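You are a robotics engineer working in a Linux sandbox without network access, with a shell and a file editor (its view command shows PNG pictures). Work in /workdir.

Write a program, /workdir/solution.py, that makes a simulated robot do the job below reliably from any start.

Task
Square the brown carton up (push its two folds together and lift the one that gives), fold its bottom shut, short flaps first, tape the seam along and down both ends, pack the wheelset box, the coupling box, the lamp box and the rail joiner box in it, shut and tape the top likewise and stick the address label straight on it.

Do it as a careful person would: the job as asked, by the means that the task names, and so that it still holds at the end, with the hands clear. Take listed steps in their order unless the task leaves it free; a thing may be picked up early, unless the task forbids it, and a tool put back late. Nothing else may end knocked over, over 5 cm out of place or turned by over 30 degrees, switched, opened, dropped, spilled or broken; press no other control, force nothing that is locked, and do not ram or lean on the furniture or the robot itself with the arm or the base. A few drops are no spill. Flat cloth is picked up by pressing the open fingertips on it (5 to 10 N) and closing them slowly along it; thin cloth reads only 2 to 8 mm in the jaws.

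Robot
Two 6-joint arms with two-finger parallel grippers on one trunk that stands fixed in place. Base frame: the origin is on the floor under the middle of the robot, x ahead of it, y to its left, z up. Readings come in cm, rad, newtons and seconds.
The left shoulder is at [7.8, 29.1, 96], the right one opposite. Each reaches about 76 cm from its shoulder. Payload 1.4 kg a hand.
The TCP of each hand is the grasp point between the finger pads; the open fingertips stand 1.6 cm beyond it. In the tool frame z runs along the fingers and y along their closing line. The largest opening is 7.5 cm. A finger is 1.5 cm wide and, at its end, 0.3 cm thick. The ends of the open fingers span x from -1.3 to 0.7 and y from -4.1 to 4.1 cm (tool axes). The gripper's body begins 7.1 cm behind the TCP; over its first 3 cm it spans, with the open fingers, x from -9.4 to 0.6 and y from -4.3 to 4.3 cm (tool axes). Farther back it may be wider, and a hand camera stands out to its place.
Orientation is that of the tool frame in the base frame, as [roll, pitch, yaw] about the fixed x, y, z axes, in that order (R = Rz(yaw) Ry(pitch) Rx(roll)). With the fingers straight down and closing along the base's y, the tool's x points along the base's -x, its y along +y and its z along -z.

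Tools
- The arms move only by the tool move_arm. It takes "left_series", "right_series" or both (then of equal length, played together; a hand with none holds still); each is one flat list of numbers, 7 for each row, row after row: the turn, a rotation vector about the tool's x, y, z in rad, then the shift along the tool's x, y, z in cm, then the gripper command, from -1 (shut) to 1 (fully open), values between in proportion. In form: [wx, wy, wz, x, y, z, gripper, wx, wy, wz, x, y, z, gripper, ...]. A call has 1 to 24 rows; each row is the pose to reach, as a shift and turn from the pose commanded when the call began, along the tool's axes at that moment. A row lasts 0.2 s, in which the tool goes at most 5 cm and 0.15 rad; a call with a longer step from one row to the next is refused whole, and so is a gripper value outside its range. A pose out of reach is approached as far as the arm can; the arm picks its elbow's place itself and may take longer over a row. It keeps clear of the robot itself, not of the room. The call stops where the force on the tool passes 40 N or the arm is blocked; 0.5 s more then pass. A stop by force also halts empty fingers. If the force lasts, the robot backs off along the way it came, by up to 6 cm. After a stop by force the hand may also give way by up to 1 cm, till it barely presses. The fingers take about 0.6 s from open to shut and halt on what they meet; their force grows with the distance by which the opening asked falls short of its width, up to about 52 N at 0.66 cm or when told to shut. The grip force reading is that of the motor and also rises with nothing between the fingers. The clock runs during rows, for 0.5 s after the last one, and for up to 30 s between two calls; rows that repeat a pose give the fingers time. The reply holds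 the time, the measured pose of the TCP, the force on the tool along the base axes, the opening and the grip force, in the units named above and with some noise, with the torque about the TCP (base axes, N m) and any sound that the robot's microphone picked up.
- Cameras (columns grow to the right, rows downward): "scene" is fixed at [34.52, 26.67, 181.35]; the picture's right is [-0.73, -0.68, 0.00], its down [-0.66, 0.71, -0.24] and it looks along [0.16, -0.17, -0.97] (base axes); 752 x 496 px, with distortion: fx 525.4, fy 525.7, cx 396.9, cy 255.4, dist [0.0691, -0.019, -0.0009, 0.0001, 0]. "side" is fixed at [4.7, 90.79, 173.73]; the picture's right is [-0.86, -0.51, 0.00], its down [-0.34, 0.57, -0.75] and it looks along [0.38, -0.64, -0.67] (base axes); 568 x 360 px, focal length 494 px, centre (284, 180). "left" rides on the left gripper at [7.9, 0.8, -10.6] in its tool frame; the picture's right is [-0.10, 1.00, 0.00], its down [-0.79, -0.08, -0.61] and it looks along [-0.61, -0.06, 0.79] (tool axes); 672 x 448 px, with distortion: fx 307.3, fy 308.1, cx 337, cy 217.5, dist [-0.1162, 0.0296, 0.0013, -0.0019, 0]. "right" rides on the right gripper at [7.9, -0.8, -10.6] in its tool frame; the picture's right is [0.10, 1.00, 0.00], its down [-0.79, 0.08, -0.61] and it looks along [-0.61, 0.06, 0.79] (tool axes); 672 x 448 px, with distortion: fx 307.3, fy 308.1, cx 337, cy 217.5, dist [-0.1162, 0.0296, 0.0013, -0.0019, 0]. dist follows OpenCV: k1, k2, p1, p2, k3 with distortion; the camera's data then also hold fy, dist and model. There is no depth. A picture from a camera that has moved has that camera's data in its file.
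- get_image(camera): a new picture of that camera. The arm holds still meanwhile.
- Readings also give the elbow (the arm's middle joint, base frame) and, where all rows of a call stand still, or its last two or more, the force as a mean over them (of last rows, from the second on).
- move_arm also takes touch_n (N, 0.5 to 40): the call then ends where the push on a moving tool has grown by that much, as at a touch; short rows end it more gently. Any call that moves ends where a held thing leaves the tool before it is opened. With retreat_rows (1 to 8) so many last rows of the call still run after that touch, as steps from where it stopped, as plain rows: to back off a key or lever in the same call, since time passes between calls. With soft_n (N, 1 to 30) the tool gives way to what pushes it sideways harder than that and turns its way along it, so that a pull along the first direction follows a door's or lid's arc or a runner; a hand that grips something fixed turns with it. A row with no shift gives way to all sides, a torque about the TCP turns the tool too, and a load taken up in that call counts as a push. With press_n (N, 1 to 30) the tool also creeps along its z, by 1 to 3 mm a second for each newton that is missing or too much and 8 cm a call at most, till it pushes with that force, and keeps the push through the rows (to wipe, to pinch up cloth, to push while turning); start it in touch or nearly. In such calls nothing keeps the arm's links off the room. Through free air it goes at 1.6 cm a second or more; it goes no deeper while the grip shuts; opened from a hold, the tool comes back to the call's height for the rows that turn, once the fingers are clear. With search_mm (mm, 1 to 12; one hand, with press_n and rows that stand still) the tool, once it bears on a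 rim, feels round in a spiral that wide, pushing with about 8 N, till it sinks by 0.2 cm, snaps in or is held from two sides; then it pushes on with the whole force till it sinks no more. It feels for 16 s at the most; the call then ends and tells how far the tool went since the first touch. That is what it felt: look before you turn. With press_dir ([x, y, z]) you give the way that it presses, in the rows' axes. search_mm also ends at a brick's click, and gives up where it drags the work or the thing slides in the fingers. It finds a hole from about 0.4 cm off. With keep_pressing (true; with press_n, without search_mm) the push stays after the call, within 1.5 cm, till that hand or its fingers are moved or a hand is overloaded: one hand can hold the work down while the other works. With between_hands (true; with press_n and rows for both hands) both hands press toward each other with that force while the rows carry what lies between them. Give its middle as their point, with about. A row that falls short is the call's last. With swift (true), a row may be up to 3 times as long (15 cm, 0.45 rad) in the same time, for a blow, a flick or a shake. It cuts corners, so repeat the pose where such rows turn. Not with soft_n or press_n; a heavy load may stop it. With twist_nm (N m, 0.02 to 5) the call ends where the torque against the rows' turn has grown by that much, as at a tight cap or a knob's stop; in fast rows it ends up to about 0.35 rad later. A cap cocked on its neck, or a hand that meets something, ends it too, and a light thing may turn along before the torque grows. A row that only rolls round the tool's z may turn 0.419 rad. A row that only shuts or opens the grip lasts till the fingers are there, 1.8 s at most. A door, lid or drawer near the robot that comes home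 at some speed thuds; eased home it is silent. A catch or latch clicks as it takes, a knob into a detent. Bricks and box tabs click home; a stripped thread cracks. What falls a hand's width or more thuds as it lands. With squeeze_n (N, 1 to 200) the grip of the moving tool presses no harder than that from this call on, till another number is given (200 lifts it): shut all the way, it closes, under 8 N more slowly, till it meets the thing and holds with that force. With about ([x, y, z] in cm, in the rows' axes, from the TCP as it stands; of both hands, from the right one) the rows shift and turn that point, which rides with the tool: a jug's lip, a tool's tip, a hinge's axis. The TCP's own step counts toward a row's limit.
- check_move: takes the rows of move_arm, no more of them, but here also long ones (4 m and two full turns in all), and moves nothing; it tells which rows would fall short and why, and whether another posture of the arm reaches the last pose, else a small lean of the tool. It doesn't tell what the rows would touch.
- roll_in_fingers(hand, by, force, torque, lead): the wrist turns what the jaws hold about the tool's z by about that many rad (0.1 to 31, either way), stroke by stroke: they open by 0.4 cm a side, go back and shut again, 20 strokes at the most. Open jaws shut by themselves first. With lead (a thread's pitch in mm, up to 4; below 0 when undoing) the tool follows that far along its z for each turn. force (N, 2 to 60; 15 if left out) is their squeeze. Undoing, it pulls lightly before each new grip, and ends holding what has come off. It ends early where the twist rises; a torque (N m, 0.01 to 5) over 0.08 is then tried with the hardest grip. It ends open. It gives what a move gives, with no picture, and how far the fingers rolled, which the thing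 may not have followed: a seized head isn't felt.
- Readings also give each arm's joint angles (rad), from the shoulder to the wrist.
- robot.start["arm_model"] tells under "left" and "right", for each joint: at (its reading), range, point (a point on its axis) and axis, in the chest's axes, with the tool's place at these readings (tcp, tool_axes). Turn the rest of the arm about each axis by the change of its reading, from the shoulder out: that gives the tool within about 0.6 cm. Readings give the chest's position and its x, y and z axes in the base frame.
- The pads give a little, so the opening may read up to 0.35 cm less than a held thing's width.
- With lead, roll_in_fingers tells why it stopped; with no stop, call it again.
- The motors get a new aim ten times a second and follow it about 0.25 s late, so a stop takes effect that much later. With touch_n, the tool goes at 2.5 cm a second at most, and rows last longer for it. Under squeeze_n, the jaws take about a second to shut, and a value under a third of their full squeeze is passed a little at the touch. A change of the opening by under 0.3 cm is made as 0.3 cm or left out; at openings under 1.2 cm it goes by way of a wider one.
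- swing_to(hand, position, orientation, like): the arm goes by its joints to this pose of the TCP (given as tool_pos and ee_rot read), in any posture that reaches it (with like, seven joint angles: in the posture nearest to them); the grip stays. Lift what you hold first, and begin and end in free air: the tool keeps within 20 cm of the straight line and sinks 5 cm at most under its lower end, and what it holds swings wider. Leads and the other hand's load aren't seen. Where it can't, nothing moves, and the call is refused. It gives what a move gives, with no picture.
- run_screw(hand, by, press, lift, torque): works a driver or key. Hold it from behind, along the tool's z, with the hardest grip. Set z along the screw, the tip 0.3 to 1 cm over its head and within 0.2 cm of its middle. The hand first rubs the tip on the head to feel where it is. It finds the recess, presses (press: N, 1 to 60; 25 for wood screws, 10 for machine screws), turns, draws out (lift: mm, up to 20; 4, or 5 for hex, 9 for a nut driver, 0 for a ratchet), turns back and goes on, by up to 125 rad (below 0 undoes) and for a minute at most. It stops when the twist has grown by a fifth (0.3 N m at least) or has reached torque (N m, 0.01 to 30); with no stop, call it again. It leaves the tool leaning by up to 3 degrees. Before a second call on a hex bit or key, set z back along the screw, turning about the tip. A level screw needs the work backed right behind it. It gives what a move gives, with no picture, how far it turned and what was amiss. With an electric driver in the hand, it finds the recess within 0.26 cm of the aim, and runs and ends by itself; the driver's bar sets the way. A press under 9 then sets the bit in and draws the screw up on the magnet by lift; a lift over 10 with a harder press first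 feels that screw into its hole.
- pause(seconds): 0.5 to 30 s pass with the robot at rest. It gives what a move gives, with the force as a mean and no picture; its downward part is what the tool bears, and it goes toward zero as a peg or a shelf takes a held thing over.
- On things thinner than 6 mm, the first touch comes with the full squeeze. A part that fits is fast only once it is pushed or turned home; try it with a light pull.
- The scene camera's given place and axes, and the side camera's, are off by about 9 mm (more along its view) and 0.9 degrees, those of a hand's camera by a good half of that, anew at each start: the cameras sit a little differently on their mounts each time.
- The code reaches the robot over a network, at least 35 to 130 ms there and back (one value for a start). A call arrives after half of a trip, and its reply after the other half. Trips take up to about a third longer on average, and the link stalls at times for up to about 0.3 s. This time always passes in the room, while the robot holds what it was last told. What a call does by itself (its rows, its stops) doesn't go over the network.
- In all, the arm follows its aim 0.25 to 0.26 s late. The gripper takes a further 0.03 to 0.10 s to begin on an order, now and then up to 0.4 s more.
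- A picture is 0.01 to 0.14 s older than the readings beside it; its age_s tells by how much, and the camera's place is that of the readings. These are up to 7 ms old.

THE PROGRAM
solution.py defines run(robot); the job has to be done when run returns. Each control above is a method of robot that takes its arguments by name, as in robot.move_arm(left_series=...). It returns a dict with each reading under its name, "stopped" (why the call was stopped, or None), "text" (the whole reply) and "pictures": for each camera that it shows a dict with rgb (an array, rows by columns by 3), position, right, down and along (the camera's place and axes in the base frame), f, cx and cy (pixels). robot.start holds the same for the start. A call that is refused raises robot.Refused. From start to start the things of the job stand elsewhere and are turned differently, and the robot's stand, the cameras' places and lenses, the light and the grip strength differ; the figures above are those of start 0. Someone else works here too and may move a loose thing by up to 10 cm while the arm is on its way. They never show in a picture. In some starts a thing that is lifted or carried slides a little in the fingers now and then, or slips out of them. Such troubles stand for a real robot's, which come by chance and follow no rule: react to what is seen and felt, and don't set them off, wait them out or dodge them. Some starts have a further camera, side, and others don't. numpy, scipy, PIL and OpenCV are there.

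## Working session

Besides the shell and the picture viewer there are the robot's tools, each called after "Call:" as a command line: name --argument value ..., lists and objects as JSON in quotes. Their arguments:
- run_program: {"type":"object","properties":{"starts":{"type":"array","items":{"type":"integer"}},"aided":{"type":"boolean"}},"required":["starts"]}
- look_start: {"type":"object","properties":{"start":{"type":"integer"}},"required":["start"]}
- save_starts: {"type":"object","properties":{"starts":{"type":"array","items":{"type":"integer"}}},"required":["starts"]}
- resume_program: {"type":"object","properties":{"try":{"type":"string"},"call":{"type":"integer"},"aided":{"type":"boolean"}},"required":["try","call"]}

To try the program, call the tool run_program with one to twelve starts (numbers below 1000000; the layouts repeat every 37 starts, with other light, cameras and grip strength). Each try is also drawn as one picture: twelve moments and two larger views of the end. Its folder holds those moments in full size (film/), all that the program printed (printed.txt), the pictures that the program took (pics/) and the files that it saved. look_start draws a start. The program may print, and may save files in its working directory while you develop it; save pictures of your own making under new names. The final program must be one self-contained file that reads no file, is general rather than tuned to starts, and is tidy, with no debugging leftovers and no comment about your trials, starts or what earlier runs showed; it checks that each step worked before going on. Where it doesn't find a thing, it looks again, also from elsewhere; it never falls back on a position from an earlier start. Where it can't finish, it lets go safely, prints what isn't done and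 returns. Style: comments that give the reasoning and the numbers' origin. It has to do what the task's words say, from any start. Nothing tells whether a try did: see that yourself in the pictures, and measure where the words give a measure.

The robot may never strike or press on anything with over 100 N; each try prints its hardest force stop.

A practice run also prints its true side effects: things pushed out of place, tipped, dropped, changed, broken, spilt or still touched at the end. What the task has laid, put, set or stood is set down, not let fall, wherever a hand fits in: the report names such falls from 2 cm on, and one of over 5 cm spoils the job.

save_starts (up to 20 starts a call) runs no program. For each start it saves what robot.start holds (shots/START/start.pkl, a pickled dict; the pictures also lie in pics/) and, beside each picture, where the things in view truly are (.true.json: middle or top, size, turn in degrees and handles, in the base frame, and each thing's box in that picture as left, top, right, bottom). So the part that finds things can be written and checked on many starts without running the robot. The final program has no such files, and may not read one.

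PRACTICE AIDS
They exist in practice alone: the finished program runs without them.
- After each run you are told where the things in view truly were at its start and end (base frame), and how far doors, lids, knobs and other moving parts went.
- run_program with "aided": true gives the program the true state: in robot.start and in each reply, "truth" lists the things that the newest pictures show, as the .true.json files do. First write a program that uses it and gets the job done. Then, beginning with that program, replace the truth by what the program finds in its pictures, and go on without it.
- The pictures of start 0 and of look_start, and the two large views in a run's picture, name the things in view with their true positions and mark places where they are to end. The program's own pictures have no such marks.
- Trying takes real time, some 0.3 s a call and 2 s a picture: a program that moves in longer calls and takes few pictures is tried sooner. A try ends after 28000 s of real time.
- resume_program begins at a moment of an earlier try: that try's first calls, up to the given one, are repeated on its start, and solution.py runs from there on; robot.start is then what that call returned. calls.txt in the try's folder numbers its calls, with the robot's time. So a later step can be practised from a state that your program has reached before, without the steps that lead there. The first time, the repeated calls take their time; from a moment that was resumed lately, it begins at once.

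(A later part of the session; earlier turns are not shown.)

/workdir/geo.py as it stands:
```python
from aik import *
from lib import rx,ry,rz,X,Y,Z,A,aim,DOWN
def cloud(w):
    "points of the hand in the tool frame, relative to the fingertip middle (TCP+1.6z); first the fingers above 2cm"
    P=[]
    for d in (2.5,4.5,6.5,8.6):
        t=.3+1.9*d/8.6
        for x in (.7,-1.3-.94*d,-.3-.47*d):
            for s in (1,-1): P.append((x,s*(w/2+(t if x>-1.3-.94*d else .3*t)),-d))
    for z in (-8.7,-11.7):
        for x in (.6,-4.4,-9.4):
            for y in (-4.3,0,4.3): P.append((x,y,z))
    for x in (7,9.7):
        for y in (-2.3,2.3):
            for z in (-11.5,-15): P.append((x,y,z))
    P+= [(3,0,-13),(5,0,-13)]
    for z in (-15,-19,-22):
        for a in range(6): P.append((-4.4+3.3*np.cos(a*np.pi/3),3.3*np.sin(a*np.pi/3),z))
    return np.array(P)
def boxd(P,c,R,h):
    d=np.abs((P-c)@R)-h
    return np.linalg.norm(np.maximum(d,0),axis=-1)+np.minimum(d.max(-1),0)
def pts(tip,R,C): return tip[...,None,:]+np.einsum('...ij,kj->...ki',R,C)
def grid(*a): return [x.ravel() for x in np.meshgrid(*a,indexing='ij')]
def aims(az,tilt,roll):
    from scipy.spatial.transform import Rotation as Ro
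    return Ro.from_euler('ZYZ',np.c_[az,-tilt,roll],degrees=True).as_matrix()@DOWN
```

Call:
resume_program --try "038_start31" --call 57 --aided true

```text
start 31: the program ran to its end; ended at 143 s after 10 calls; force stops 0; side effects: carton left bottom is still touched; carton right bottom is still touched; picture: runs/039_start31/film.png
truly, at the start (base frame, cm): brown carton middle [48.0, 20.5, 80.2], turned -90.0 degrees; wheelset box middle [45.0, -12.7, 83.1], turned 0.0 degrees; brown carton inside top [44.0, 20.5, 87.6], turned -90.0 degrees; coupling box middle [44.9, -22.1, 82.6], turned 2.0 degrees; lamp box middle [55.3, -12.7, 82.8], turned -2.0 degrees; rail joiner box middle [55.0, -22.1, 82.7], turned -2.0 degrees; address label middle [67.0, -17.5, 88.9], turned -90.0 degrees; spares board middle [56.0, -17.5, 80.7], turned -90.0 degrees; brown carton back bottom flap middle [39.7, 6.0, 81.1], turned to 0.0 degrees (shut 90.0, open 0.0); brown carton right bottom flap middle [40.1, 2.7, 80.4], turned to -0.0 degrees (shut 90.0, open 0.0); brown carton front bottom flap middle [39.7, 20.5, 80.2], turned to 0.0 degrees (shut 90.0, open 0.0); brown carton left bottom flap middle [40.1, 23.8, 80.8], turned to 0.0 degrees (shut 90.0, open 0.0); brown carton back wall middle [48.0, 6.0, 81.1], turned to 178.0 degrees (shut 90.0, open 0.0); label feeder middle [69.6, -17.5, 85.1], turned -90.0 degrees; brown carton right wall middle [48.0, 2.7, 80.4], turned to 2.0 degrees (shut 90.0, open 0.0); brown carton left wall middle [48.0, 23.8, 80.8], turned to 2.0 degrees (shut 90.0, open 0.0)
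truly, at the end (base frame, cm): brown carton middle [40.0, 15.2, 91.9], turned -98.0 degrees; wheelset box middle [45.0, -12.7, 83.1], turned 0.0 degrees; brown carton inside top [47.3, 14.2, 95.9], turned -98.0 degrees; coupling box middle [44.9, -22.1, 82.6], turned 2.0 degrees; lamp box middle [55.3, -12.7, 82.8], turned -2.0 degrees; rail joiner box middle [55.0, -22.1, 82.7], turned -2.0 degrees; address label middle [67.0, -17.5, 88.9], turned -90.0 degrees; brown carton right bottom flap middle [46.5, 6.9, 96.6], turned to 82.0 degrees (shut 90.0, open 0.0); brown carton left bottom flap middle [48.1, 21.0, 97.3], turned to 70.9 degrees (shut 90.0, open 0.0); brown carton right wall middle [45.9, 3.3, 91.9], turned to 87.3 degrees (shut 90.0, open 0.0); brown carton left wall middle [48.7, 24.5, 91.9], turned to 87.3 degrees (shut 90.0, open 0.0); brown carton front bottom flap middle [39.9, 15.2, 100.2], turned to -1.3 degrees (shut 90.0, open 0.0); brown carton back bottom flap middle [54.7, 12.5, 100.2], turned to -1.4 degrees (shut 90.0, open 0.0); brown carton back wall middle [54.6, 12.6, 91.9], turned to 92.7 degrees (shut 90.0, open 0.0); brown carton right top flap middle [45.9, 3.3, 84.0], turned to -0.0 degrees (shut 90.0, open 0.0); brown carton left top flap middle [48.7, 24.5, 84.0], turned to -0.0 degrees (shut 90.0, open 0.0)
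truly, parts that move: brown carton back bottom flap turns from 90 (shut) to 0 (open) degrees: 0 at the start, -3.5 to 0 on the way, -1.4 at the end; brown carton right bottom flap turns from 90 (shut) to 0 (open) degrees: -0 at the start, -0 to 128.9 on the way, 82 at the end; brown carton front bottom flap turns from 90 (shut) to 0 (open) degrees: 0 at the start, -3.1 to 0.1 on the way, -1.3 at the end; brown carton left bottom flap turns from 90 (shut) to 0 (open) degrees: 0 at the start, 0 to 112.9 on the way, 70.9 at the end; brown carton back wall turns from 90 (shut) to 0 (open) degrees: 178 at the start, 92.6 to 178 on the way, 92.7 at the end; brown carton right wall turns from 90 (shut) to 0 (open) degrees: 2 at the start, 2 to 87.4 on the way, 87.3 at the end; brown carton left wall turns from 90 (shut) to 0 (open) degrees: 2 at the start, 2 to 87.4 on the way, 87.3 at the end; brown carton right top flap turns from 90 (shut) to 0 (open) degrees: -0 at the start, -0 to -0 on the way, -0 at the end
58 110 F [1. 0. 3.] [1. 0. 3.] [55.8, 23.0, 91.9] [0. 0. 1.] backT2 leftB108 leftW87 rightB110
59 free F [-2. -0. -1.] [ 2.  1. -0.] [55.7, 23.0, 91.9] [0. 0. 1.] leftB54 leftW87 rightB56
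60 110 F [-1. -1.  4.] [1. 1. 3.] [55.8, 23.0, 91.9] [0. 0. 1.] backT2 leftB109 leftW87 rightB114
62 free F [-2. -2. -1.] [ 0.  0. -0.] [55.8, 22.9, 91.9] [0. 0. 1.] backT2 leftB65 leftW87 rightB71
63 125 F [ 0. -1.  8.] [0. 2. 2.] [55.8, 23.0, 91.9] [0. 0. 1.] leftB113 leftW87 rightB129
65 free F [-1.  0. -0.] [ 0.  0. -0.] [55.8, 23.0, 91.9] [0. 0. 1.] leftB71 leftW87 rightB83
66 10s F [-0. -0. -0.] [-0.  0.  0.] [55.8, 23.0, 91.9] [0. 0. 1.] leftB71 leftW87 rightB82
```

```bash
cd /workdir; ls; echo ------; cat lib.py
```

```text
__pycache__
aik.py
fitk.py
geo.py
kin.py
last.sh
lib.py
model.pkl
mont.py
pics
runs
s1.py
s2.py
s3.py
shots
solution.py
start0
states
steps.py
tab.py
tab2.py
tab3.py
tops.py
util.py
v
------
import numpy as np, pickle, os
from kin import *
X,Y,Z=np.eye(3)
np.set_printoptions(precision=2,suppress=True,linewidth=200)
def A(*v): return np.array(v,float)
def rz(d): return rv(Z*np.radians(d))
def ry(d): return rv(Y*np.radians(d))
def rx(d): return rv(X*np.radians(d))
DOWN=frame_x(-Z,-X)
def aim(az,tilt,roll=0):
    "fingers tilted from straight down toward azimuth az; roll about the vertical before tilting"
    return rz(az)@ry(-tilt)@rz(roll)@DOWN
class Hand:
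    def __init__(s,name,kin): s.name=name; s.kin=kin; s.g=1.; s.keep=False; s.side=1 if name=='left' else -1
class Bot:
    def __init__(s,robot):
        s.r=robot; st=robot.start
        if 'arm_model' in st: model=(st['arm_model'],st['chest position'])
        else: model=pickle.load(open('/workdir/model.pkl','rb'))
        pickle.dump(model,open('/workdir/model.pkl','wb'))
        s.L=Hand('left',Kin(model[0]['left'],np.array(model[1]))); s.R=Hand('right',Kin(model[0]['right'],np.array(model[1])))
        s.n=0; s.T={}; s.verbose=True
        if 'left_tool_pos' not in st: st=robot.pause(seconds=.5); s.n+=1
        s.read(st)
        for h in (s.L,s.R): s.sync(h); h.g=1. if h.w>7.2 else -1.
        s.mem={}
        if 'arm_model' not in robot.start or robot.start['t']>0:
            d=pickle.load(open(s.near(),'rb')); s.n=d['n']; s.mem=d['mem']; s.T={**d['T'],**s.T}
            for h in (s.L,s.R): h.cp,h.cR,h.g=d[h.name]
    def key(s): return '/workdir/states/'+'_'.join(str(x) for x in [s.t,*s.L.p,*s.R.p])+'.pkl'
    def near(s):
        v=np.r_[s.t*.2,s.L.p,s.R.p]
        def dist(f):
            a=np.array([float(x) for x in f[:-4].split('_')]); a[0]*=.2
            return np.linalg.norm(a-v)-1e-9*(os.path.getmtime('/workdir/states/'+f)-1.79e9)
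        f=min(os.listdir('/workdir/states'),key=dist)
        if dist(f)>.3: print('STATE FAR',dist(f))
        return '/workdir/states/'+f
    def dump(s): pickle.dump(dict(n=s.n,mem=s.mem,T=s.T,**{h.name:(h.cp,h.cR,h.g) for h in (s.L,s.R)}),open(s.key(),'wb'))
    def read(s,r):
        s.last=r
        for t in r.get('truth',{}).get('things',[]) if isinstance(r.get('truth'),dict) else r.get('truth',[]): s.T[t['name'].replace('brown carton ','')]=t
        if 'left_tool_pos' not in r: return
        s.t=r['t']
        for h in (s.L,s.R):
            n=h.name
            h.p=np.array(r[n+'_tool_pos']); h.Rm=Rot.from_euler('xyz',r[n+'_ee_rot']).as_matrix()
            h.q=np.array(r[n+'_joint angles'])[J]; h.F=np.array(r[n+'_ft_force']); h.M=np.array(r[n+'_ft_torque']); h.w=r[n+'_gripper_width']; h.gf=r[n+'_grasp_force']
    def sync(s,h): h.cp,h.cR=h.p.copy(),h.Rm.copy()
    def play(s,rows,**kw):
        "rows: {hand:[(p,R,g)]}"
        n=max(len(v) for v in rows.values())
        rows={h:v+[v[-1]]*(n-len(v)) for h,v in rows.items()}
        for i in range(0,n,24):
            ser={}
            for h,v in rows.items():
                ser[h.name+'_series']=[float(x) for p,R,g in v[i:i+24] for x in (*lg(h.cR.T@R),*(h.cR.T@(p-h.cp)),g)]
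            r=s.r.move_arm(**ser,**kw); s.n+=1; s.read(r)
            odd=[l for l in r['text'].split('\n') if not l.startswith(('t:','left_','right_','chest')) and 'joints allow' not in l]
            short=any('out of reach' in l for l in odd)
            for h,v in rows.items():
                h.cp,h.cR,h.g=v[i:i+24][-1]; h.keep=kw.get('keep_pressing',False)
                if 'press_n' in kw: h.cp=h.p.copy()
                elif not r['stopped'] and not short:
                    with open('/workdir/v/log.bin','ab') as f: pickle.dump((h.side,h.cp,h.cR,h.p,h.Rm,h.q,h.F,h.M),f)
                if s.verbose: print(f'#{s.n} t{r["t"]} {h.name[0]} cmd{h.cp} err{h.p-h.cp} {np.degrees(lg(h.Rm@h.cR.T)).round(1)} F{h.F} w{h.w} gf{h.gf}')
                if r['stopped'] or any('out of reach' in l and l.startswith(h.name) for l in odd): s.sync(h)
            if r['stopped']:
                for h in (s.L,s.R):
                    if not h.keep: s.sync(h)
            s.dump()
            odd=[l[:130] for l in odd if not l.startswith(('stopped','stops so far'))]
            if odd and odd[0][:22]!=getattr(s,'odd',0): print('   !!',odd); s.odd=odd[0][:22]
            if r['stopped']: 
                if 'touch_n' not in kw: print('   stopped',r['stopped'][:75])
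                return r
        return r
    def line(s,h,pts,v=4.,w=.13,g=None):
        g=h.g if g is None else g
        out=[]; p0,R0=h.cp,h.cR
        for p,R in pts:
            p=np.array(p,float); R=R0 if R is None else R
            d=lg(R0.T@R); n=int(max(np.linalg.norm(p-p0)/v,np.linalg.norm(d)/w))+1
            out+=[(p0+(p-p0)*i/n,R0@rv(d*i/n),g) for i in range(1,n+1)]
            p0,R0=p,R
        return out
    def go(s,h,p,R=None,v=4.,g=None,**kw): return s.play({h:s.line(h,[(p,R)],v,g=g)},**kw)
    def jrows(s,h,p,R,g=None):
        g=h.g if g is None else g
        q0,e=h.kin.ik(h.cp,h.cR,h.q); q1,e=h.kin.ik(np.array(p,float),R,q0)
        if e>.1: q1,e=h.kin.best(p,R)
        if e>.1: print('   UNREACHABLE',h.name,p,e,q1)
        n=2
        while True:
            P=[h.kin.fk(q0+(q1-q0)*i/n) for i in range(n+1)]
            if all(np.linalg.norm(a[0]-b[0])<4.5 and np.linalg.norm(lg(a[1].T@b[1]))<.135 for a,b in zip(P,P[1:])): break
            n+=1
        return [(a,b,g) for a,b in P[1:]]
    def jgo(s,h,p,R,g=None): return s.play({h:s.jrows(h,p,R,g)})
    def fix(s,h,p,R=None,n=2,tol=.15):
        p=np.array(p,float)
        for _ in range(n):
            if np.linalg.norm(p-h.p)<tol: break
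            s.play({h:[(h.cp+p-h.p,h.cR if R is None else R@h.Rm.T@h.cR,h.g)]})
    def grip(s,h,g,n=3,**kw): return s.play({h:[(h.cp,h.cR,g)]*n},**kw)
    def pause(s,t): s.read(s.r.pause(seconds=t)); s.n+=1
    def pic(s,c='scene'):
        r=s.r.get_image(camera=c); s.n+=1; s.read(r); return r['pictures'][c]
    def state(s):
        c=s.T.get('brown carton')
        print('   CARTON',c and (c['centre'],c['yaw'],c['tilt']),{k.replace('bottom flap','B').replace('top flap','T').replace(' wall','W'):v['now'] for k,v in s.T.items() if 'now' in v})

def tcp(tip,R): return np.array(tip)-1.6*R[:,2]
def tip(h): return h.p+1.6*h.Rm[:,2]
```

```bash
cd /workdir; cat steps.py; echo -----; cat solution.py
```

```text
from lib import *
from aik import aik
from geo import cloud,boxd,pts,aims,grid
class Fail(Exception): pass
def st(b,tag):
    L,R=b.L,b.R; c=b.T['left wall']
    print(b.n,tag,'F',L.F.round(0),R.F.round(0),c['pivot'],A(*c['axis']),' '.join(k.replace(' bottom flap','B').replace(' top flap','T').replace(' wall','W')+'%.0f'%v['now'] for k,v in sorted(b.T.items()) if 'now' in v and abs(v['now'])>1.5 and k not in('back wall','right wall')))
def flat(b):
    w=b.T['left wall']; d=-A(*w['axis']); Q=rz(np.degrees(np.arctan2(d[1],d[0])))
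    c=A(*w['pivot'])+Q@Y*(14.5*np.cos(np.radians(w['now']))-10.5); c[2]=80
    return c,Q
def tgo(b,h,p,R=None,**kw):
    R=h.cR if R is None else R
    return b.go(h,tcp(p,R),R,**kw)
def both(b,rows,v=2,**kw):
    "rows {hand:[(tip,R)]} equal length waypoints, synchronised"
    out={h:[] for h in rows}; last={h:(h.cp+1.6*h.cR[:,2],h.cR) for h in rows}
    for k in range(len(next(iter(rows.values())))):
        n=max(int(max(np.linalg.norm(w[k][0]-last[h][0])/v,np.linalg.norm(lg(last[h][1].T@w[k][1]))/.12))+1 for h,w in rows.items())
        for h,w in rows.items():
            (p0,R0),(p1,R1)=last[h],w[k]
            for i in range(1,n+1):
                Rr=R0@rv(lg(R0.T@R1)*i/n); out[h].append((tcp(p0+(p1-p0)*i/n,Rr),Rr,h.g))
            last[h]=w[k]
    return b.play(out,**kw)
def obstacles(b):
    T=b.T; O=[(A(100,0,60),np.eye(3),A(72,200,20)),(A(78,15,100),np.eye(3),A(8,25,20))]
    O+=[(A(56,-17.5,80),np.eye(3),A(16,7.5,5)),(A(69,-17.5,80),np.eye(3),A(7,6,9.2))]
    return O+list(b.mem.get('obs',{}).values())
def clearance(b,h,rows):
    P=pts(np.array([p+1.6*R[:,2] for p,R,g in rows]),np.array([R for p,R,g in rows]),np.r_[cloud(max(h.w,3.75*(rows[0][2]+1))),[[0,0,0]]])
    return np.min([boxd(P,*o).min(-1) for o in obstacles(b)],0)
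def route(b,h,p,R,g):
    best=None; p=tcp(p,R); p0,R0=h.cp,h.cR; g=h.g if g is None else g
    for u0,u1 in sorted([(a,c) for a in (0,4,8,13,18) for c in (0,4,8,13,18)],key=sum):
        a,c=p0+Z*u0,p+Z*u1
        if (u0 and aik(h.side,a,R0)[1]<0) or (u1 and aik(h.side,c,R)[1]<0): continue
        rows=b.line(h,[(a,R0)],g=g); h.cp=a; rows+=b.jrows(h,c,R,g); h.cp,h.cR=c,R; rows+=b.line(h,[(p,R)],g=g); h.cp,h.cR=p0,R0
        fine=[(p0,R0,g)]+rows; fine=[(u[0]+(w[0]-u[0])*f,u[1] if f<.5 else w[1],g) for u,w in zip(fine,fine[1:]) for f in (0,.33,.67)]+rows[-1:]
        cl=clearance(b,h,fine); S=np.r_[0,np.cumsum(np.linalg.norm(np.diff([r[0] for r in fine],axis=0),axis=1))]
        sc=(cl-np.minimum(2.5,np.minimum(cl[0]-.3+.25*S,cl[-1]-.3+.25*(S[-1]-S)))).min()
        if best is None or sc>best[0]: best=(sc,rows)
        if sc>=0: break
    if best[0]<0: print('   route tight',h.name,best[0])
    return best[1]
def jboth(b,d,g=None):
    r=b.play({h:route(b,h,p,R,g) for h,(p,R) in d.items()})
    if r['stopped']: raise Fail('travel')
def obs(b,n,c,R,half): b.mem.setdefault('obs',{})[n]=(A(*c),R,A(*half))
def gun_obs(b):
    g=b.T['red tape gun']; obs(b,'gun',g['centre'],rz(g['yaw']),A(*g['size'])/2)
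def park_gun(b):
    L,R=b.L,b.R; b.pic('scene')
    jboth(b,{L:(A(40,42,95),aim(0,15,0))},1); b.pic('left')
    g=b.T['red tape gun']; H=A(*g['handles'][0]); G=rz(g['yaw']); b.mem['home']=(H,G)
    b.go(L,H+Z*6,G@DOWN); b.go(L,H-Z*.5); b.grip(L,-1)
    P=A(46,46,82.5); b.go(L,P,rz(101)@DOWN); b.grip(L,1); b.go(L,P+Z*8); b.pic('left'); gun_obs(b)
def drag(b,c1,Q1):
    L,R=b.L,b.R; c,Q=flat(b)
    P={L:(A(-2,3,1),aim(0,15,0)),R:(A(-2,-17,1.2),aim(40,20,-20))}
    jboth(b,{h:(c+Q@p+Z*8,Q@Rr) for h,(p,Rr) in P.items()},-1)
    both(b,{h:[(c+Q@p+Z*.5,Q@Rr),(c+Q@p-Z*.6,Q@Rr)] for h,(p,Rr) in P.items()}); st(b,'pressed')
    both(b,{h:[(c1+Q1@p-Z*.6,Q1@Rr)] for h,(p,Rr) in P.items()},v=1); st(b,'dragged')
    both(b,{h:[(c1+Q1@p+Z*6,Q1@Rr)] for h,(p,Rr) in P.items()})
def turn(b,P0,psi,path,sq=.7,spin=20):
    "P0 middle of the pinch axis; path [(P,psi,hand turn)]"
    L,R=b.L,b.R; O={L:aim(-65,70,90),R:aim(72,70,-90)}
    def at(P,ps,th,w,up=0):
        out={}
        for h in O:
            Rr=rz(ps)@ry(th)@O[h]; out[h]=(P+rz(ps)@Y*h.side*w/2-Rr@A(.7,0,0)+Z*up,Rr)
        return out
    def run(W,**kw): both(b,{h:[w[h] for w in W] for h in O},**kw)
    def width(ps): return (tip(L)+L.Rm[:,0]*.7-tip(R)-R.Rm[:,0]*.7)@rz(ps)@Y
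    jboth(b,at(P0,psi,0,27,1),-1)
    run([at(P0,psi,0,24),at(P0,psi,0,21.3)],v=.7); w=width(psi); st(b,'pinch %.2f'%w); print(tip(L),tip(R))
    w=min(w,22.2)-sq
    run([at(P0,psi,0,w)],v=.7)
    for P,ps,th in path:
        run([at(P,ps,th,w)],v=1); st(b,'path %.2f'%width(ps))
    run([at(P,ps,th,w+2.5),at(P,ps,th,w+7)],v=1); st(b,'let go')
def servo(b,goal,n=1):
    "goal {hand:(tip,R,push vector cm)}: command = goal + push, with the measured error across the push taken off"
    for _ in range(n):
        rows={}
        for h,(p,R,u) in goal.items():
            ct=h.cp+1.6*h.cR[:,2]; k=unit(u) if np.linalg.norm(u)>0 else u
            t=ct+p-tip(h); t=t+k*((p+u-t)@k); Rc=R@h.Rm.T@h.cR
            rows[h]=[(t,Rc)]
        both(b,rows,v=1.)
def place(b,h,p,R,n=2,tol=.06):
    tgo(b,h,p,R,v=1)
    for _ in range(n):
        if np.linalg.norm(tip(h)-p)<tol: break
        tgo(b,h,h.cp+1.6*h.cR[:,2]+(p-tip(h))*.8,R)
def crack(b,h0):
    L,R=b.L,b.R; c,Q=flat(b); e=Q@Y; d=Q@X
    RL=Q@rz(15)@ry(-12)@aim(-90,24,90); RR=Q@rz(-12)@ry(-14)@rx(30)@DOWN
    lf=c+10.5*e+d*.3; rf=c-25*e+d*.3
    jboth(b,{L:(lf+e*1.3+Z*2,RL),R:(rf-1.3*e+Z*2,RR)},-1)
    tgo(b,L,lf+e*1.3-Z,v=.5,touch_n=5); L.z0=tip(L); tgo(b,L,L.z0+Z*.2,RL)
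    tgo(b,R,rf-1.3*e-Z,v=.5,touch_n=5); R.z0=tip(R); place(b,R,R.z0+Z*h0,RR)
    b.go(L,tcp(L.z0,RL)+RL[:,2]*.7-Z*.3,RL)
    b.go(R,R.cp+e*3.6,v=.5); r0=tip(R); print('hc',r0[2]-R.z0[2],R.z0,(R.cp-R.p)@e)
    servo(b,{R:(r0+Z*1,RR,e*1.5)})
    for k in np.arange(1.5,7.5,1.15):
        servo(b,{R:(r0+Z*3,RR,e*k)})
        if b.T['left wall']['now']>8: st(b,f'cracked {k}'); return r0,RL,RR
    servo(b,{R:(r0+Z*3,RR,e*1.5)});servo(b,{R:(r0,RR,e*.5)})
    both(b,{R:[(R.z0+Z*.5,RR),(R.z0+Z*3-e,RR)],L:[(L.z0+Z*.5,RL),(L.z0+Z*3+e,RL)]})
def square(b):
    L,R=b.L,b.R
    for h0 in (.65,.8,.5,.65,.8,.5):
        r=crack(b,h0)
        if r: break
    else: raise Fail('shut')
    r0,RL,RR=r; c,Q=flat(b); e=Q@Y; d=Q@X
    B=r0+14.5*e-Z*.5; print('B',B,c-10.5*e)
    def u(t): t=np.radians(t); return -e*np.cos(t)+Z*np.sin(t)
    R1=Q@rz(5)@ry(-32)@rx(32)@DOWN
    def at(t,sq): return (B+u(t)*(14.5-sq),RR@rv(lg(RR.T@R1)*np.clip((t-20)/60,0,1)))
    both(b,{R:[at(20,1.5),at(30,1.2),at(40,1),at(50,.9)]},v=1.2); st(b,'50'); print(tip(R)-at(50,0)[0])
    both(b,{R:[at(60,.8),at(70,.7),at(80,.7)]},v=1.2); st(b,'80'); print(tip(R)-at(80,0)[0])
    both(b,{L:[(L.z0+Z*.5+e,RL),(L.z0+Z*3+e*4,RL)]}); st(b,'left off')
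    both(b,{R:[at(90,.7)]},v=1.2); st(b,'90')
    RT=Q@ry(-25)@aim(-90,20,90); T=B+e*8.5+Z*.2; T[2]=80.7
    obs(b,'carton',c+Z*7.6,Q,(12,11,7.6))
    jboth(b,{L:(T+Z*16.5,RT)})
    tgo(b,L,T+Z*13.8,v=.5); st(b,'on top')
    both(b,{R:[(tip(R)+Z*1.5-e*3,R1)]}); st(b,'right off')
    both(b,{L:[(T+u(t)*13.8,RT) for t in (100,110,120)]},v=1.2); st(b,'120')
    both(b,{L:[(T+u(t)*14.1,RT) for t in (130,136)]},v=1.2); b.pause(10)
    both(b,{L:[(T+u(t)*14.3,RT) for t in (130,120,110,100,88)]},v=1.2); st(b,'90')
    both(b,{L:[(T+Z*18,RT)]}); st(b,'free')
def stand(b):
    "middle of the walls and axes of a carton that stands"
    l,r=A(*b.T['left wall']['centre']),A(*b.T['right wall']['centre']); v=l-r
    if v[1]<0: v=-v
    return (l+r)/2,rz(np.degrees(np.arctan2(-v[0],v[1])))
def short_flaps(b,top=130,dwell=10):
    L,R=b.L,b.R; c,Q=stand(b); obs(b,'carton',c,Q,(7.6,11,12))
    O={L:Q@ry(-12)@aim(-90,32,0),R:Q@ry(-12)@aim(90,35,0)}
    def at(a,r=5.5,off=.6):
        a=np.radians(a); return {h:(c+Q@A(1,h.side*(10.5-r*np.sin(a)+off*np.cos(a)),4.15+r*np.cos(a)+off*np.sin(a)),O[h]) for h in O}
    def run(W,**kw): both(b,{h:[w[h] for w in W] for h in O},**kw)
    jboth(b,at(0,5,4),-1)
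    run([at(0,5,1.5),at(0,5),at(20,5),at(40,5),at(60),at(75),at(90)],v=1); st(b,'90')
    run([at(a) for a in range(100,top+1,10)],v=1); st(b,'top'); b.pic('side')
    b.pause(dwell)
    run([at(a) for a in range(top-10,69,-10)],v=1); st(b,'back')
    run([at(30,9)]); st(b,'free'); b.pause(5); st(b,'5s'); b.pic('side')
-----
import sys; sys.path.insert(0,'/workdir')
from steps import *
def run(robot):
    b=Bot(robot); L,R=b.L,b.R; b.verbose=False
    c,Q=stand(b); obs(b,'carton',c,Q,(7.6,11,12))
    O={L:Q@ry(-20)@aim(-90,45,0),R:Q@ry(-12)@aim(90,45,0)}
    def at(a,r=5.5,off=.6):
        a=np.radians(a); return {h:(c+Q@A(.5,h.side*(10.5-r*np.sin(a)+off*np.cos(a)),4.15+r*np.cos(a)+off*np.sin(a))+O[h][:,0]*.3,O[h]) for h in O}
    def run(W,**kw): both(b,{h:[w[h] for w in W] for h in O},**kw)
    run([at(100),at(110)],v=.7); st(b,110)
    run([at(a) for a in range(100,40,-10)]); st(b,'free')
    run([at(a) for a in range(60,111,10)],v=.7); st(b,110); b.pause(10)
    run([at(a) for a in range(100,50,-10)]); st(b,'free')
    run([at(a) for a in range(60,126,5)],v=.7); st(b,125); b.pause(10)
    run([at(a) for a in range(110,60,-10)]); st(b,'free'); b.pause(10); st(b,'10s')
    b.pic('side')
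```

```bash
cd /workdir; ls runs/039*/ runs/039*/pics runs/039*/film; tail -12 runs/039*/printed.txt; cat last.sh; cat util.py; cat geo.py; cat aik.py; cat kin.py
```

```text
runs/039_start31/:
calls.txt
film
film.png
pics
printed.txt
solution.py

runs/039_start31/film:
00_78s.png
01_84s.png
02_84s.png
03_90s.png
04_95s.png
05_101s.png
06_101s.png
07_114s.png
08_130s.png
09_142s.png
10_142s.png
11_143s.png

runs/039_start31/pics:
091_side.json
091_side.png
58 110 F [1. 0. 3.] [1. 0. 3.] [55.8, 23.0, 91.9] [0. 0. 1.] backT2 leftB108 leftW87 rightB110
59 free F [-2. -0. -1.] [ 2.  1. -0.] [55.7, 23.0, 91.9] [0. 0. 1.] leftB54 leftW87 rightB56
60 110 F [-1. -1.  4.] [1. 1. 3.] [55.8, 23.0, 91.9] [0. 0. 1.] backT2 leftB109 leftW87 rightB114
62 free F [-2. -2. -1.] [ 0.  0. -0.] [55.8, 22.9, 91.9] [0. 0. 1.] backT2 leftB65 leftW87 rightB71
63 125 F [ 0. -1.  8.] [0. 2. 2.] [55.8, 23.0, 91.9] [0. 0. 1.] leftB113 leftW87 rightB129
65 free F [-1.  0. -0.] [ 0.  0. -0.] [55.8, 23.0, 91.9] [0. 0. 1.] leftB71 leftW87 rightB83
66 10s F [-0. -0. -0.] [-0.  0.  0.] [55.8, 23.0, 91.9] [0. 0. 1.] leftB71 leftW87 rightB82
#!/bin/bash
# montage of last N pictures of the newest run: last.sh N COLS W [pattern]
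d=$(ls -d runs/* | tail -1); python3 mont.py $2 $3 $(ls $d/pics/*$4*.png | tail -$1)
import numpy as np, cv2, json, glob, pickle
from PIL import Image
def load(s): return pickle.load(open(f'/workdir/shots/{s}/start.pkl','rb'))
def truth(s):
    T={}
    for f in glob.glob(f'/workdir/shots/{s}/pics/*.true.json'):
        for t in json.load(open(f))['things']: T[t['name']]=t
    return T
def loadpic(path):
    p=json.load(open(path.replace('.png','.json')))
    p={k:(np.array(v) if isinstance(v,list) else v) for k,v in p.items()}
    p['rgb']=np.array(Image.open(path).convert('RGB'))
    return p
def project(p,X):
    X=np.asarray(X,float)
    d=X-p['position']
    z=d@p['along']; x=d@p['right']/z; y=d@p['down']/z
    k=p.get('dist')
    if k is not None:
        r2=x*x+y*y; g=1+k[0]*r2+k[1]*r2*r2+k[4]*r2**3
        x,y=x*g+2*k[2]*x*y+k[3]*(r2+2*x*x), y*g+k[2]*(r2+2*y*y)+2*k[3]*x*y
    return np.stack([p['f']*x+p['cx'],p.get('fy',p['f'])*y+p['cy']],-1)
def ray(p,uv):
    uv=np.asarray(uv,float)
    xd=(uv[...,0]-p['cx'])/p['f']; yd=(uv[...,1]-p['cy'])/p.get('fy',p['f'])
    x,y=xd,yd
    k=p.get('dist')
    if k is not None:
        for _ in range(20):
            r2=x*x+y*y; g=1+k[0]*r2+k[1]*r2*r2+k[4]*r2**3
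            x,y=(xd-2*k[2]*x*y-k[3]*(r2+2*x*x))/g,(yd-k[2]*(r2+2*y*y)-2*k[3]*x*y)/g
    return x[...,None]*p['right']+y[...,None]*p['down']+p['along']
def onz(p,uv,z):
    r=ray(p,uv); return p['position']+r*((z-p['position'][2])/r[...,2])[...,None]
def top(p,z,x0=25,x1=90,y0=-45,y1=70,s=10,grid=True):
    xs=x1-np.arange(int((x1-x0)*s))/s; ys=y1-np.arange(int((y1-y0)*s))/s
    X=np.stack(list(np.meshgrid(xs,ys,indexing='ij'))+[np.full((len(xs),len(ys)),z)],-1)
    uv=project(p,X).astype(np.float32)
    im=cv2.remap(p['rgb'],uv[...,0],uv[...,1],cv2.INTER_CUBIC)
    if grid:
        for x in range(int(np.ceil(x0/10))*10,int(x1),10):
            r=min(int((x1-x)*s),im.shape[0]-1); im[r,::4]=(0,255,255); cv2.putText(im,str(x),(0,r),0,.45,(0,255,255))
        for y in range(int(np.ceil(y0/10))*10,int(y1),10):
            c=min(int((y1-y)*s),im.shape[1]-1); im[::4,c]=(0,255,255); cv2.putText(im,str(y),(c,12),0,.45,(0,255,255))
    return im
def save(im,name): Image.fromarray(im).save('/workdir/v/'+name+'.png')
from aik import *
from lib import rx,ry,rz,X,Y,Z,A,aim,DOWN
def cloud(w):
    "points of the hand in the tool frame, relative to the fingertip middle (TCP+1.6z); first the fingers above 2cm"
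    P=[]
    for d in (2.5,4.5,6.5,8.6):
        t=.3+1.9*d/8.6
        for x in (.7,-1.3-.94*d,-.3-.47*d):
            for s in (1,-1): P.append((x,s*(w/2+(t if x>-1.3-.94*d else .3*t)),-d))
    for z in (-8.7,-11.7):
        for x in (.6,-4.4,-9.4):
            for y in (-4.3,0,4.3): P.append((x,y,z))
    for x in (7,9.7):
        for y in (-2.3,2.3):
            for z in (-11.5,-15): P.append((x,y,z))
    P+= [(3,0,-13),(5,0,-13)]
    for z in (-15,-19,-22):
        for a in range(6): P.append((-4.4+3.3*np.cos(a*np.pi/3),3.3*np.sin(a*np.pi/3),z))
    return np.array(P)
def boxd(P,c,R,h):
    d=np.abs((P-c)@R)-h
    return np.linalg.norm(np.maximum(d,0),axis=-1)+np.minimum(d.max(-1),0)
def pts(tip,R,C): return tip[...,None,:]+np.einsum('...ij,kj->...ki',R,C)
def grid(*a): return [x.ravel() for x in np.meshgrid(*a,indexing='ij')]
def aims(az,tilt,roll):
    from scipy.spatial.transform import Rotation as Ro
    return Ro.from_euler('ZYZ',np.c_[az,-tilt,roll],degrees=True).as_matrix()@DOWN
import numpy as np
from kin import rv,lg,unit,frame,frame_x
LO=np.array([-2.583,-1.536,.035,-1.536,.035,-2.059]); HI=np.array([3.019,2.059,3.054,1.536,3.107,2.059])
def wrap(a): return (a+np.pi)%(2*np.pi)-np.pi
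def aik(side,p,R):
    "side +1 left; p (...,3) R (...,3,3) -> q (...,6), margin (rad, reach shortfall counts), points"
    p=np.asarray(p,float); x,z=R[...,0],R[...,2]
    W=p-16.63*z-4.4*x-np.array([6,30*side,96])
    az=np.arctan2(W[...,1],W[...,0]); c,s=np.cos(az),np.sin(az)
    zr=z[...,0]*c+z[...,1]*s; zl=-z[...,0]*s+z[...,1]*c
    a=np.arctan2(zr,z[...,2]); q6=np.pi/2+np.arcsin(np.clip(zl,-1,1))
    r=np.hypot(W[...,0],W[...,1])-2-7.4*np.sin(a); h=W[...,2]-7.4*np.cos(a)
    D=np.hypot(r,h); l1,l2=26.4,np.hypot(6,24.5); off=np.arctan2(6,24.5)
    ce=(D*D-l1*l1-l2*l2)/(2*l1*l2); e=np.arccos(np.clip(ce,-1,1))
    q2=np.arctan2(r,h)-np.arctan2(l2*np.sin(e),l1+l2*np.cos(e)); q4=e+off; q5=wrap(a-q2-q4)
    ax=np.stack([-np.cos(a)*c,-np.cos(a)*s,np.sin(a)],-1)
    q7=np.arctan2((np.cross(x,-ax)*z).sum(-1),(x*-ax).sum(-1))
    q=np.stack([-az,q2,q4,q5,q6,q7],-1)
    m=np.minimum(np.minimum(q-LO,HI-q).min(-1),(50.5-D)*.08)
    return q,m,D
if __name__=='__main__':
    from util import *; from kin import *
    k=Kin(load(31)['arm_model']['left'],np.array(load(31)['chest position']))
    rng=np.random.default_rng(0)
    for i in range(5):
        q=np.array([0,.3,1.5,0,1.57,0])+rng.uniform(-1,1,6)*[1,.5,.8,1.2,1.2,2]
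        p,R=k.fk(q); print((aik(1,p,R)[0]-q).round(3))
import numpy as np
from scipy.spatial.transform import Rotation as Rot
def rv(v): return Rot.from_rotvec(v).as_matrix()
def lg(R): return Rot.from_matrix(R).as_rotvec()
def unit(v): v=np.asarray(v,float); return v/np.linalg.norm(v)
J=[0,1,3,4,5,6]
def rodr(a,t):
    K=np.array([[0,-a[2],a[1]],[a[2],0,-a[0]],[-a[1],a[0],0]])
    return np.eye(3)+np.sin(t)*K+(1-np.cos(t))*K@K
class Kin:
    def __init__(s,m,chest):
        s.q0=np.array(m['at'])[J]; s.lo,s.hi=np.array(m['range'])[J].T
        s.pt=np.array(m['point'])[J]+chest; s.ax=np.array([unit(a) for a in np.array(m['axis'])[J]])
        s.p0=np.array(m['tcp'])+chest
        u,_,vt=np.linalg.svd(np.array(m['tool_axes']).T); s.R0=u@vt
    def fk(s,q,full=False):
        R=np.eye(3); t=np.zeros(3); P=[];A=[]
        for i in range(6):
            P.append(R@s.pt[i]+t); A.append(R@s.ax[i])
            Ri=rodr(s.ax[i],q[i]-s.q0[i])
            t=R@(s.pt[i]-Ri@s.pt[i])+t; R=R@Ri
        p=R@s.p0+t
        return (p,R@s.R0,np.array(P),np.array(A)) if full else (p,R@s.R0)
    def ik(s,p,R,q,n=60):
        q=np.array(q,float)
        for _ in range(n):
            pp,RR,P,A=s.fk(q,True)
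            e=np.r_[p-pp,20*lg(R@RR.T)]
            if np.linalg.norm(e)<1e-2: break
            Jm=np.vstack([np.cross(A,pp-P).T,20*A.T])
            d=Jm.T@np.linalg.solve(Jm@Jm.T+1.0*np.eye(6),e)
            q=np.clip(q+d*min(1,.4/np.abs(d).max()),s.lo,s.hi)
        return q,np.linalg.norm(e)
    def best(s,p,R,tries=6,seed=0):
        rng=np.random.default_rng(seed); out=None
        for i in range(tries):
            q=np.array([0,.5,1.5,.5,1.57,0]) if i==0 else s.lo+(s.hi-s.lo)*(.2+.6*rng.random(6))
            q,e=s.ik(np.array(p,float),R,q)
            if out is None or e<out[1]: out=(q,e)
            if e<.05: break
        return out
def frame(z,y):
    z=unit(z); y=np.asarray(y,float); y=unit(y-z*(y@z)); return np.column_stack([np.cross(y,z),y,z])
def frame_x(z,x):
    z=unit(z); x=np.asarray(x,float); x=unit(x-z*(x@z)); return np.column_stack([x,np.cross(z,x),z])
```

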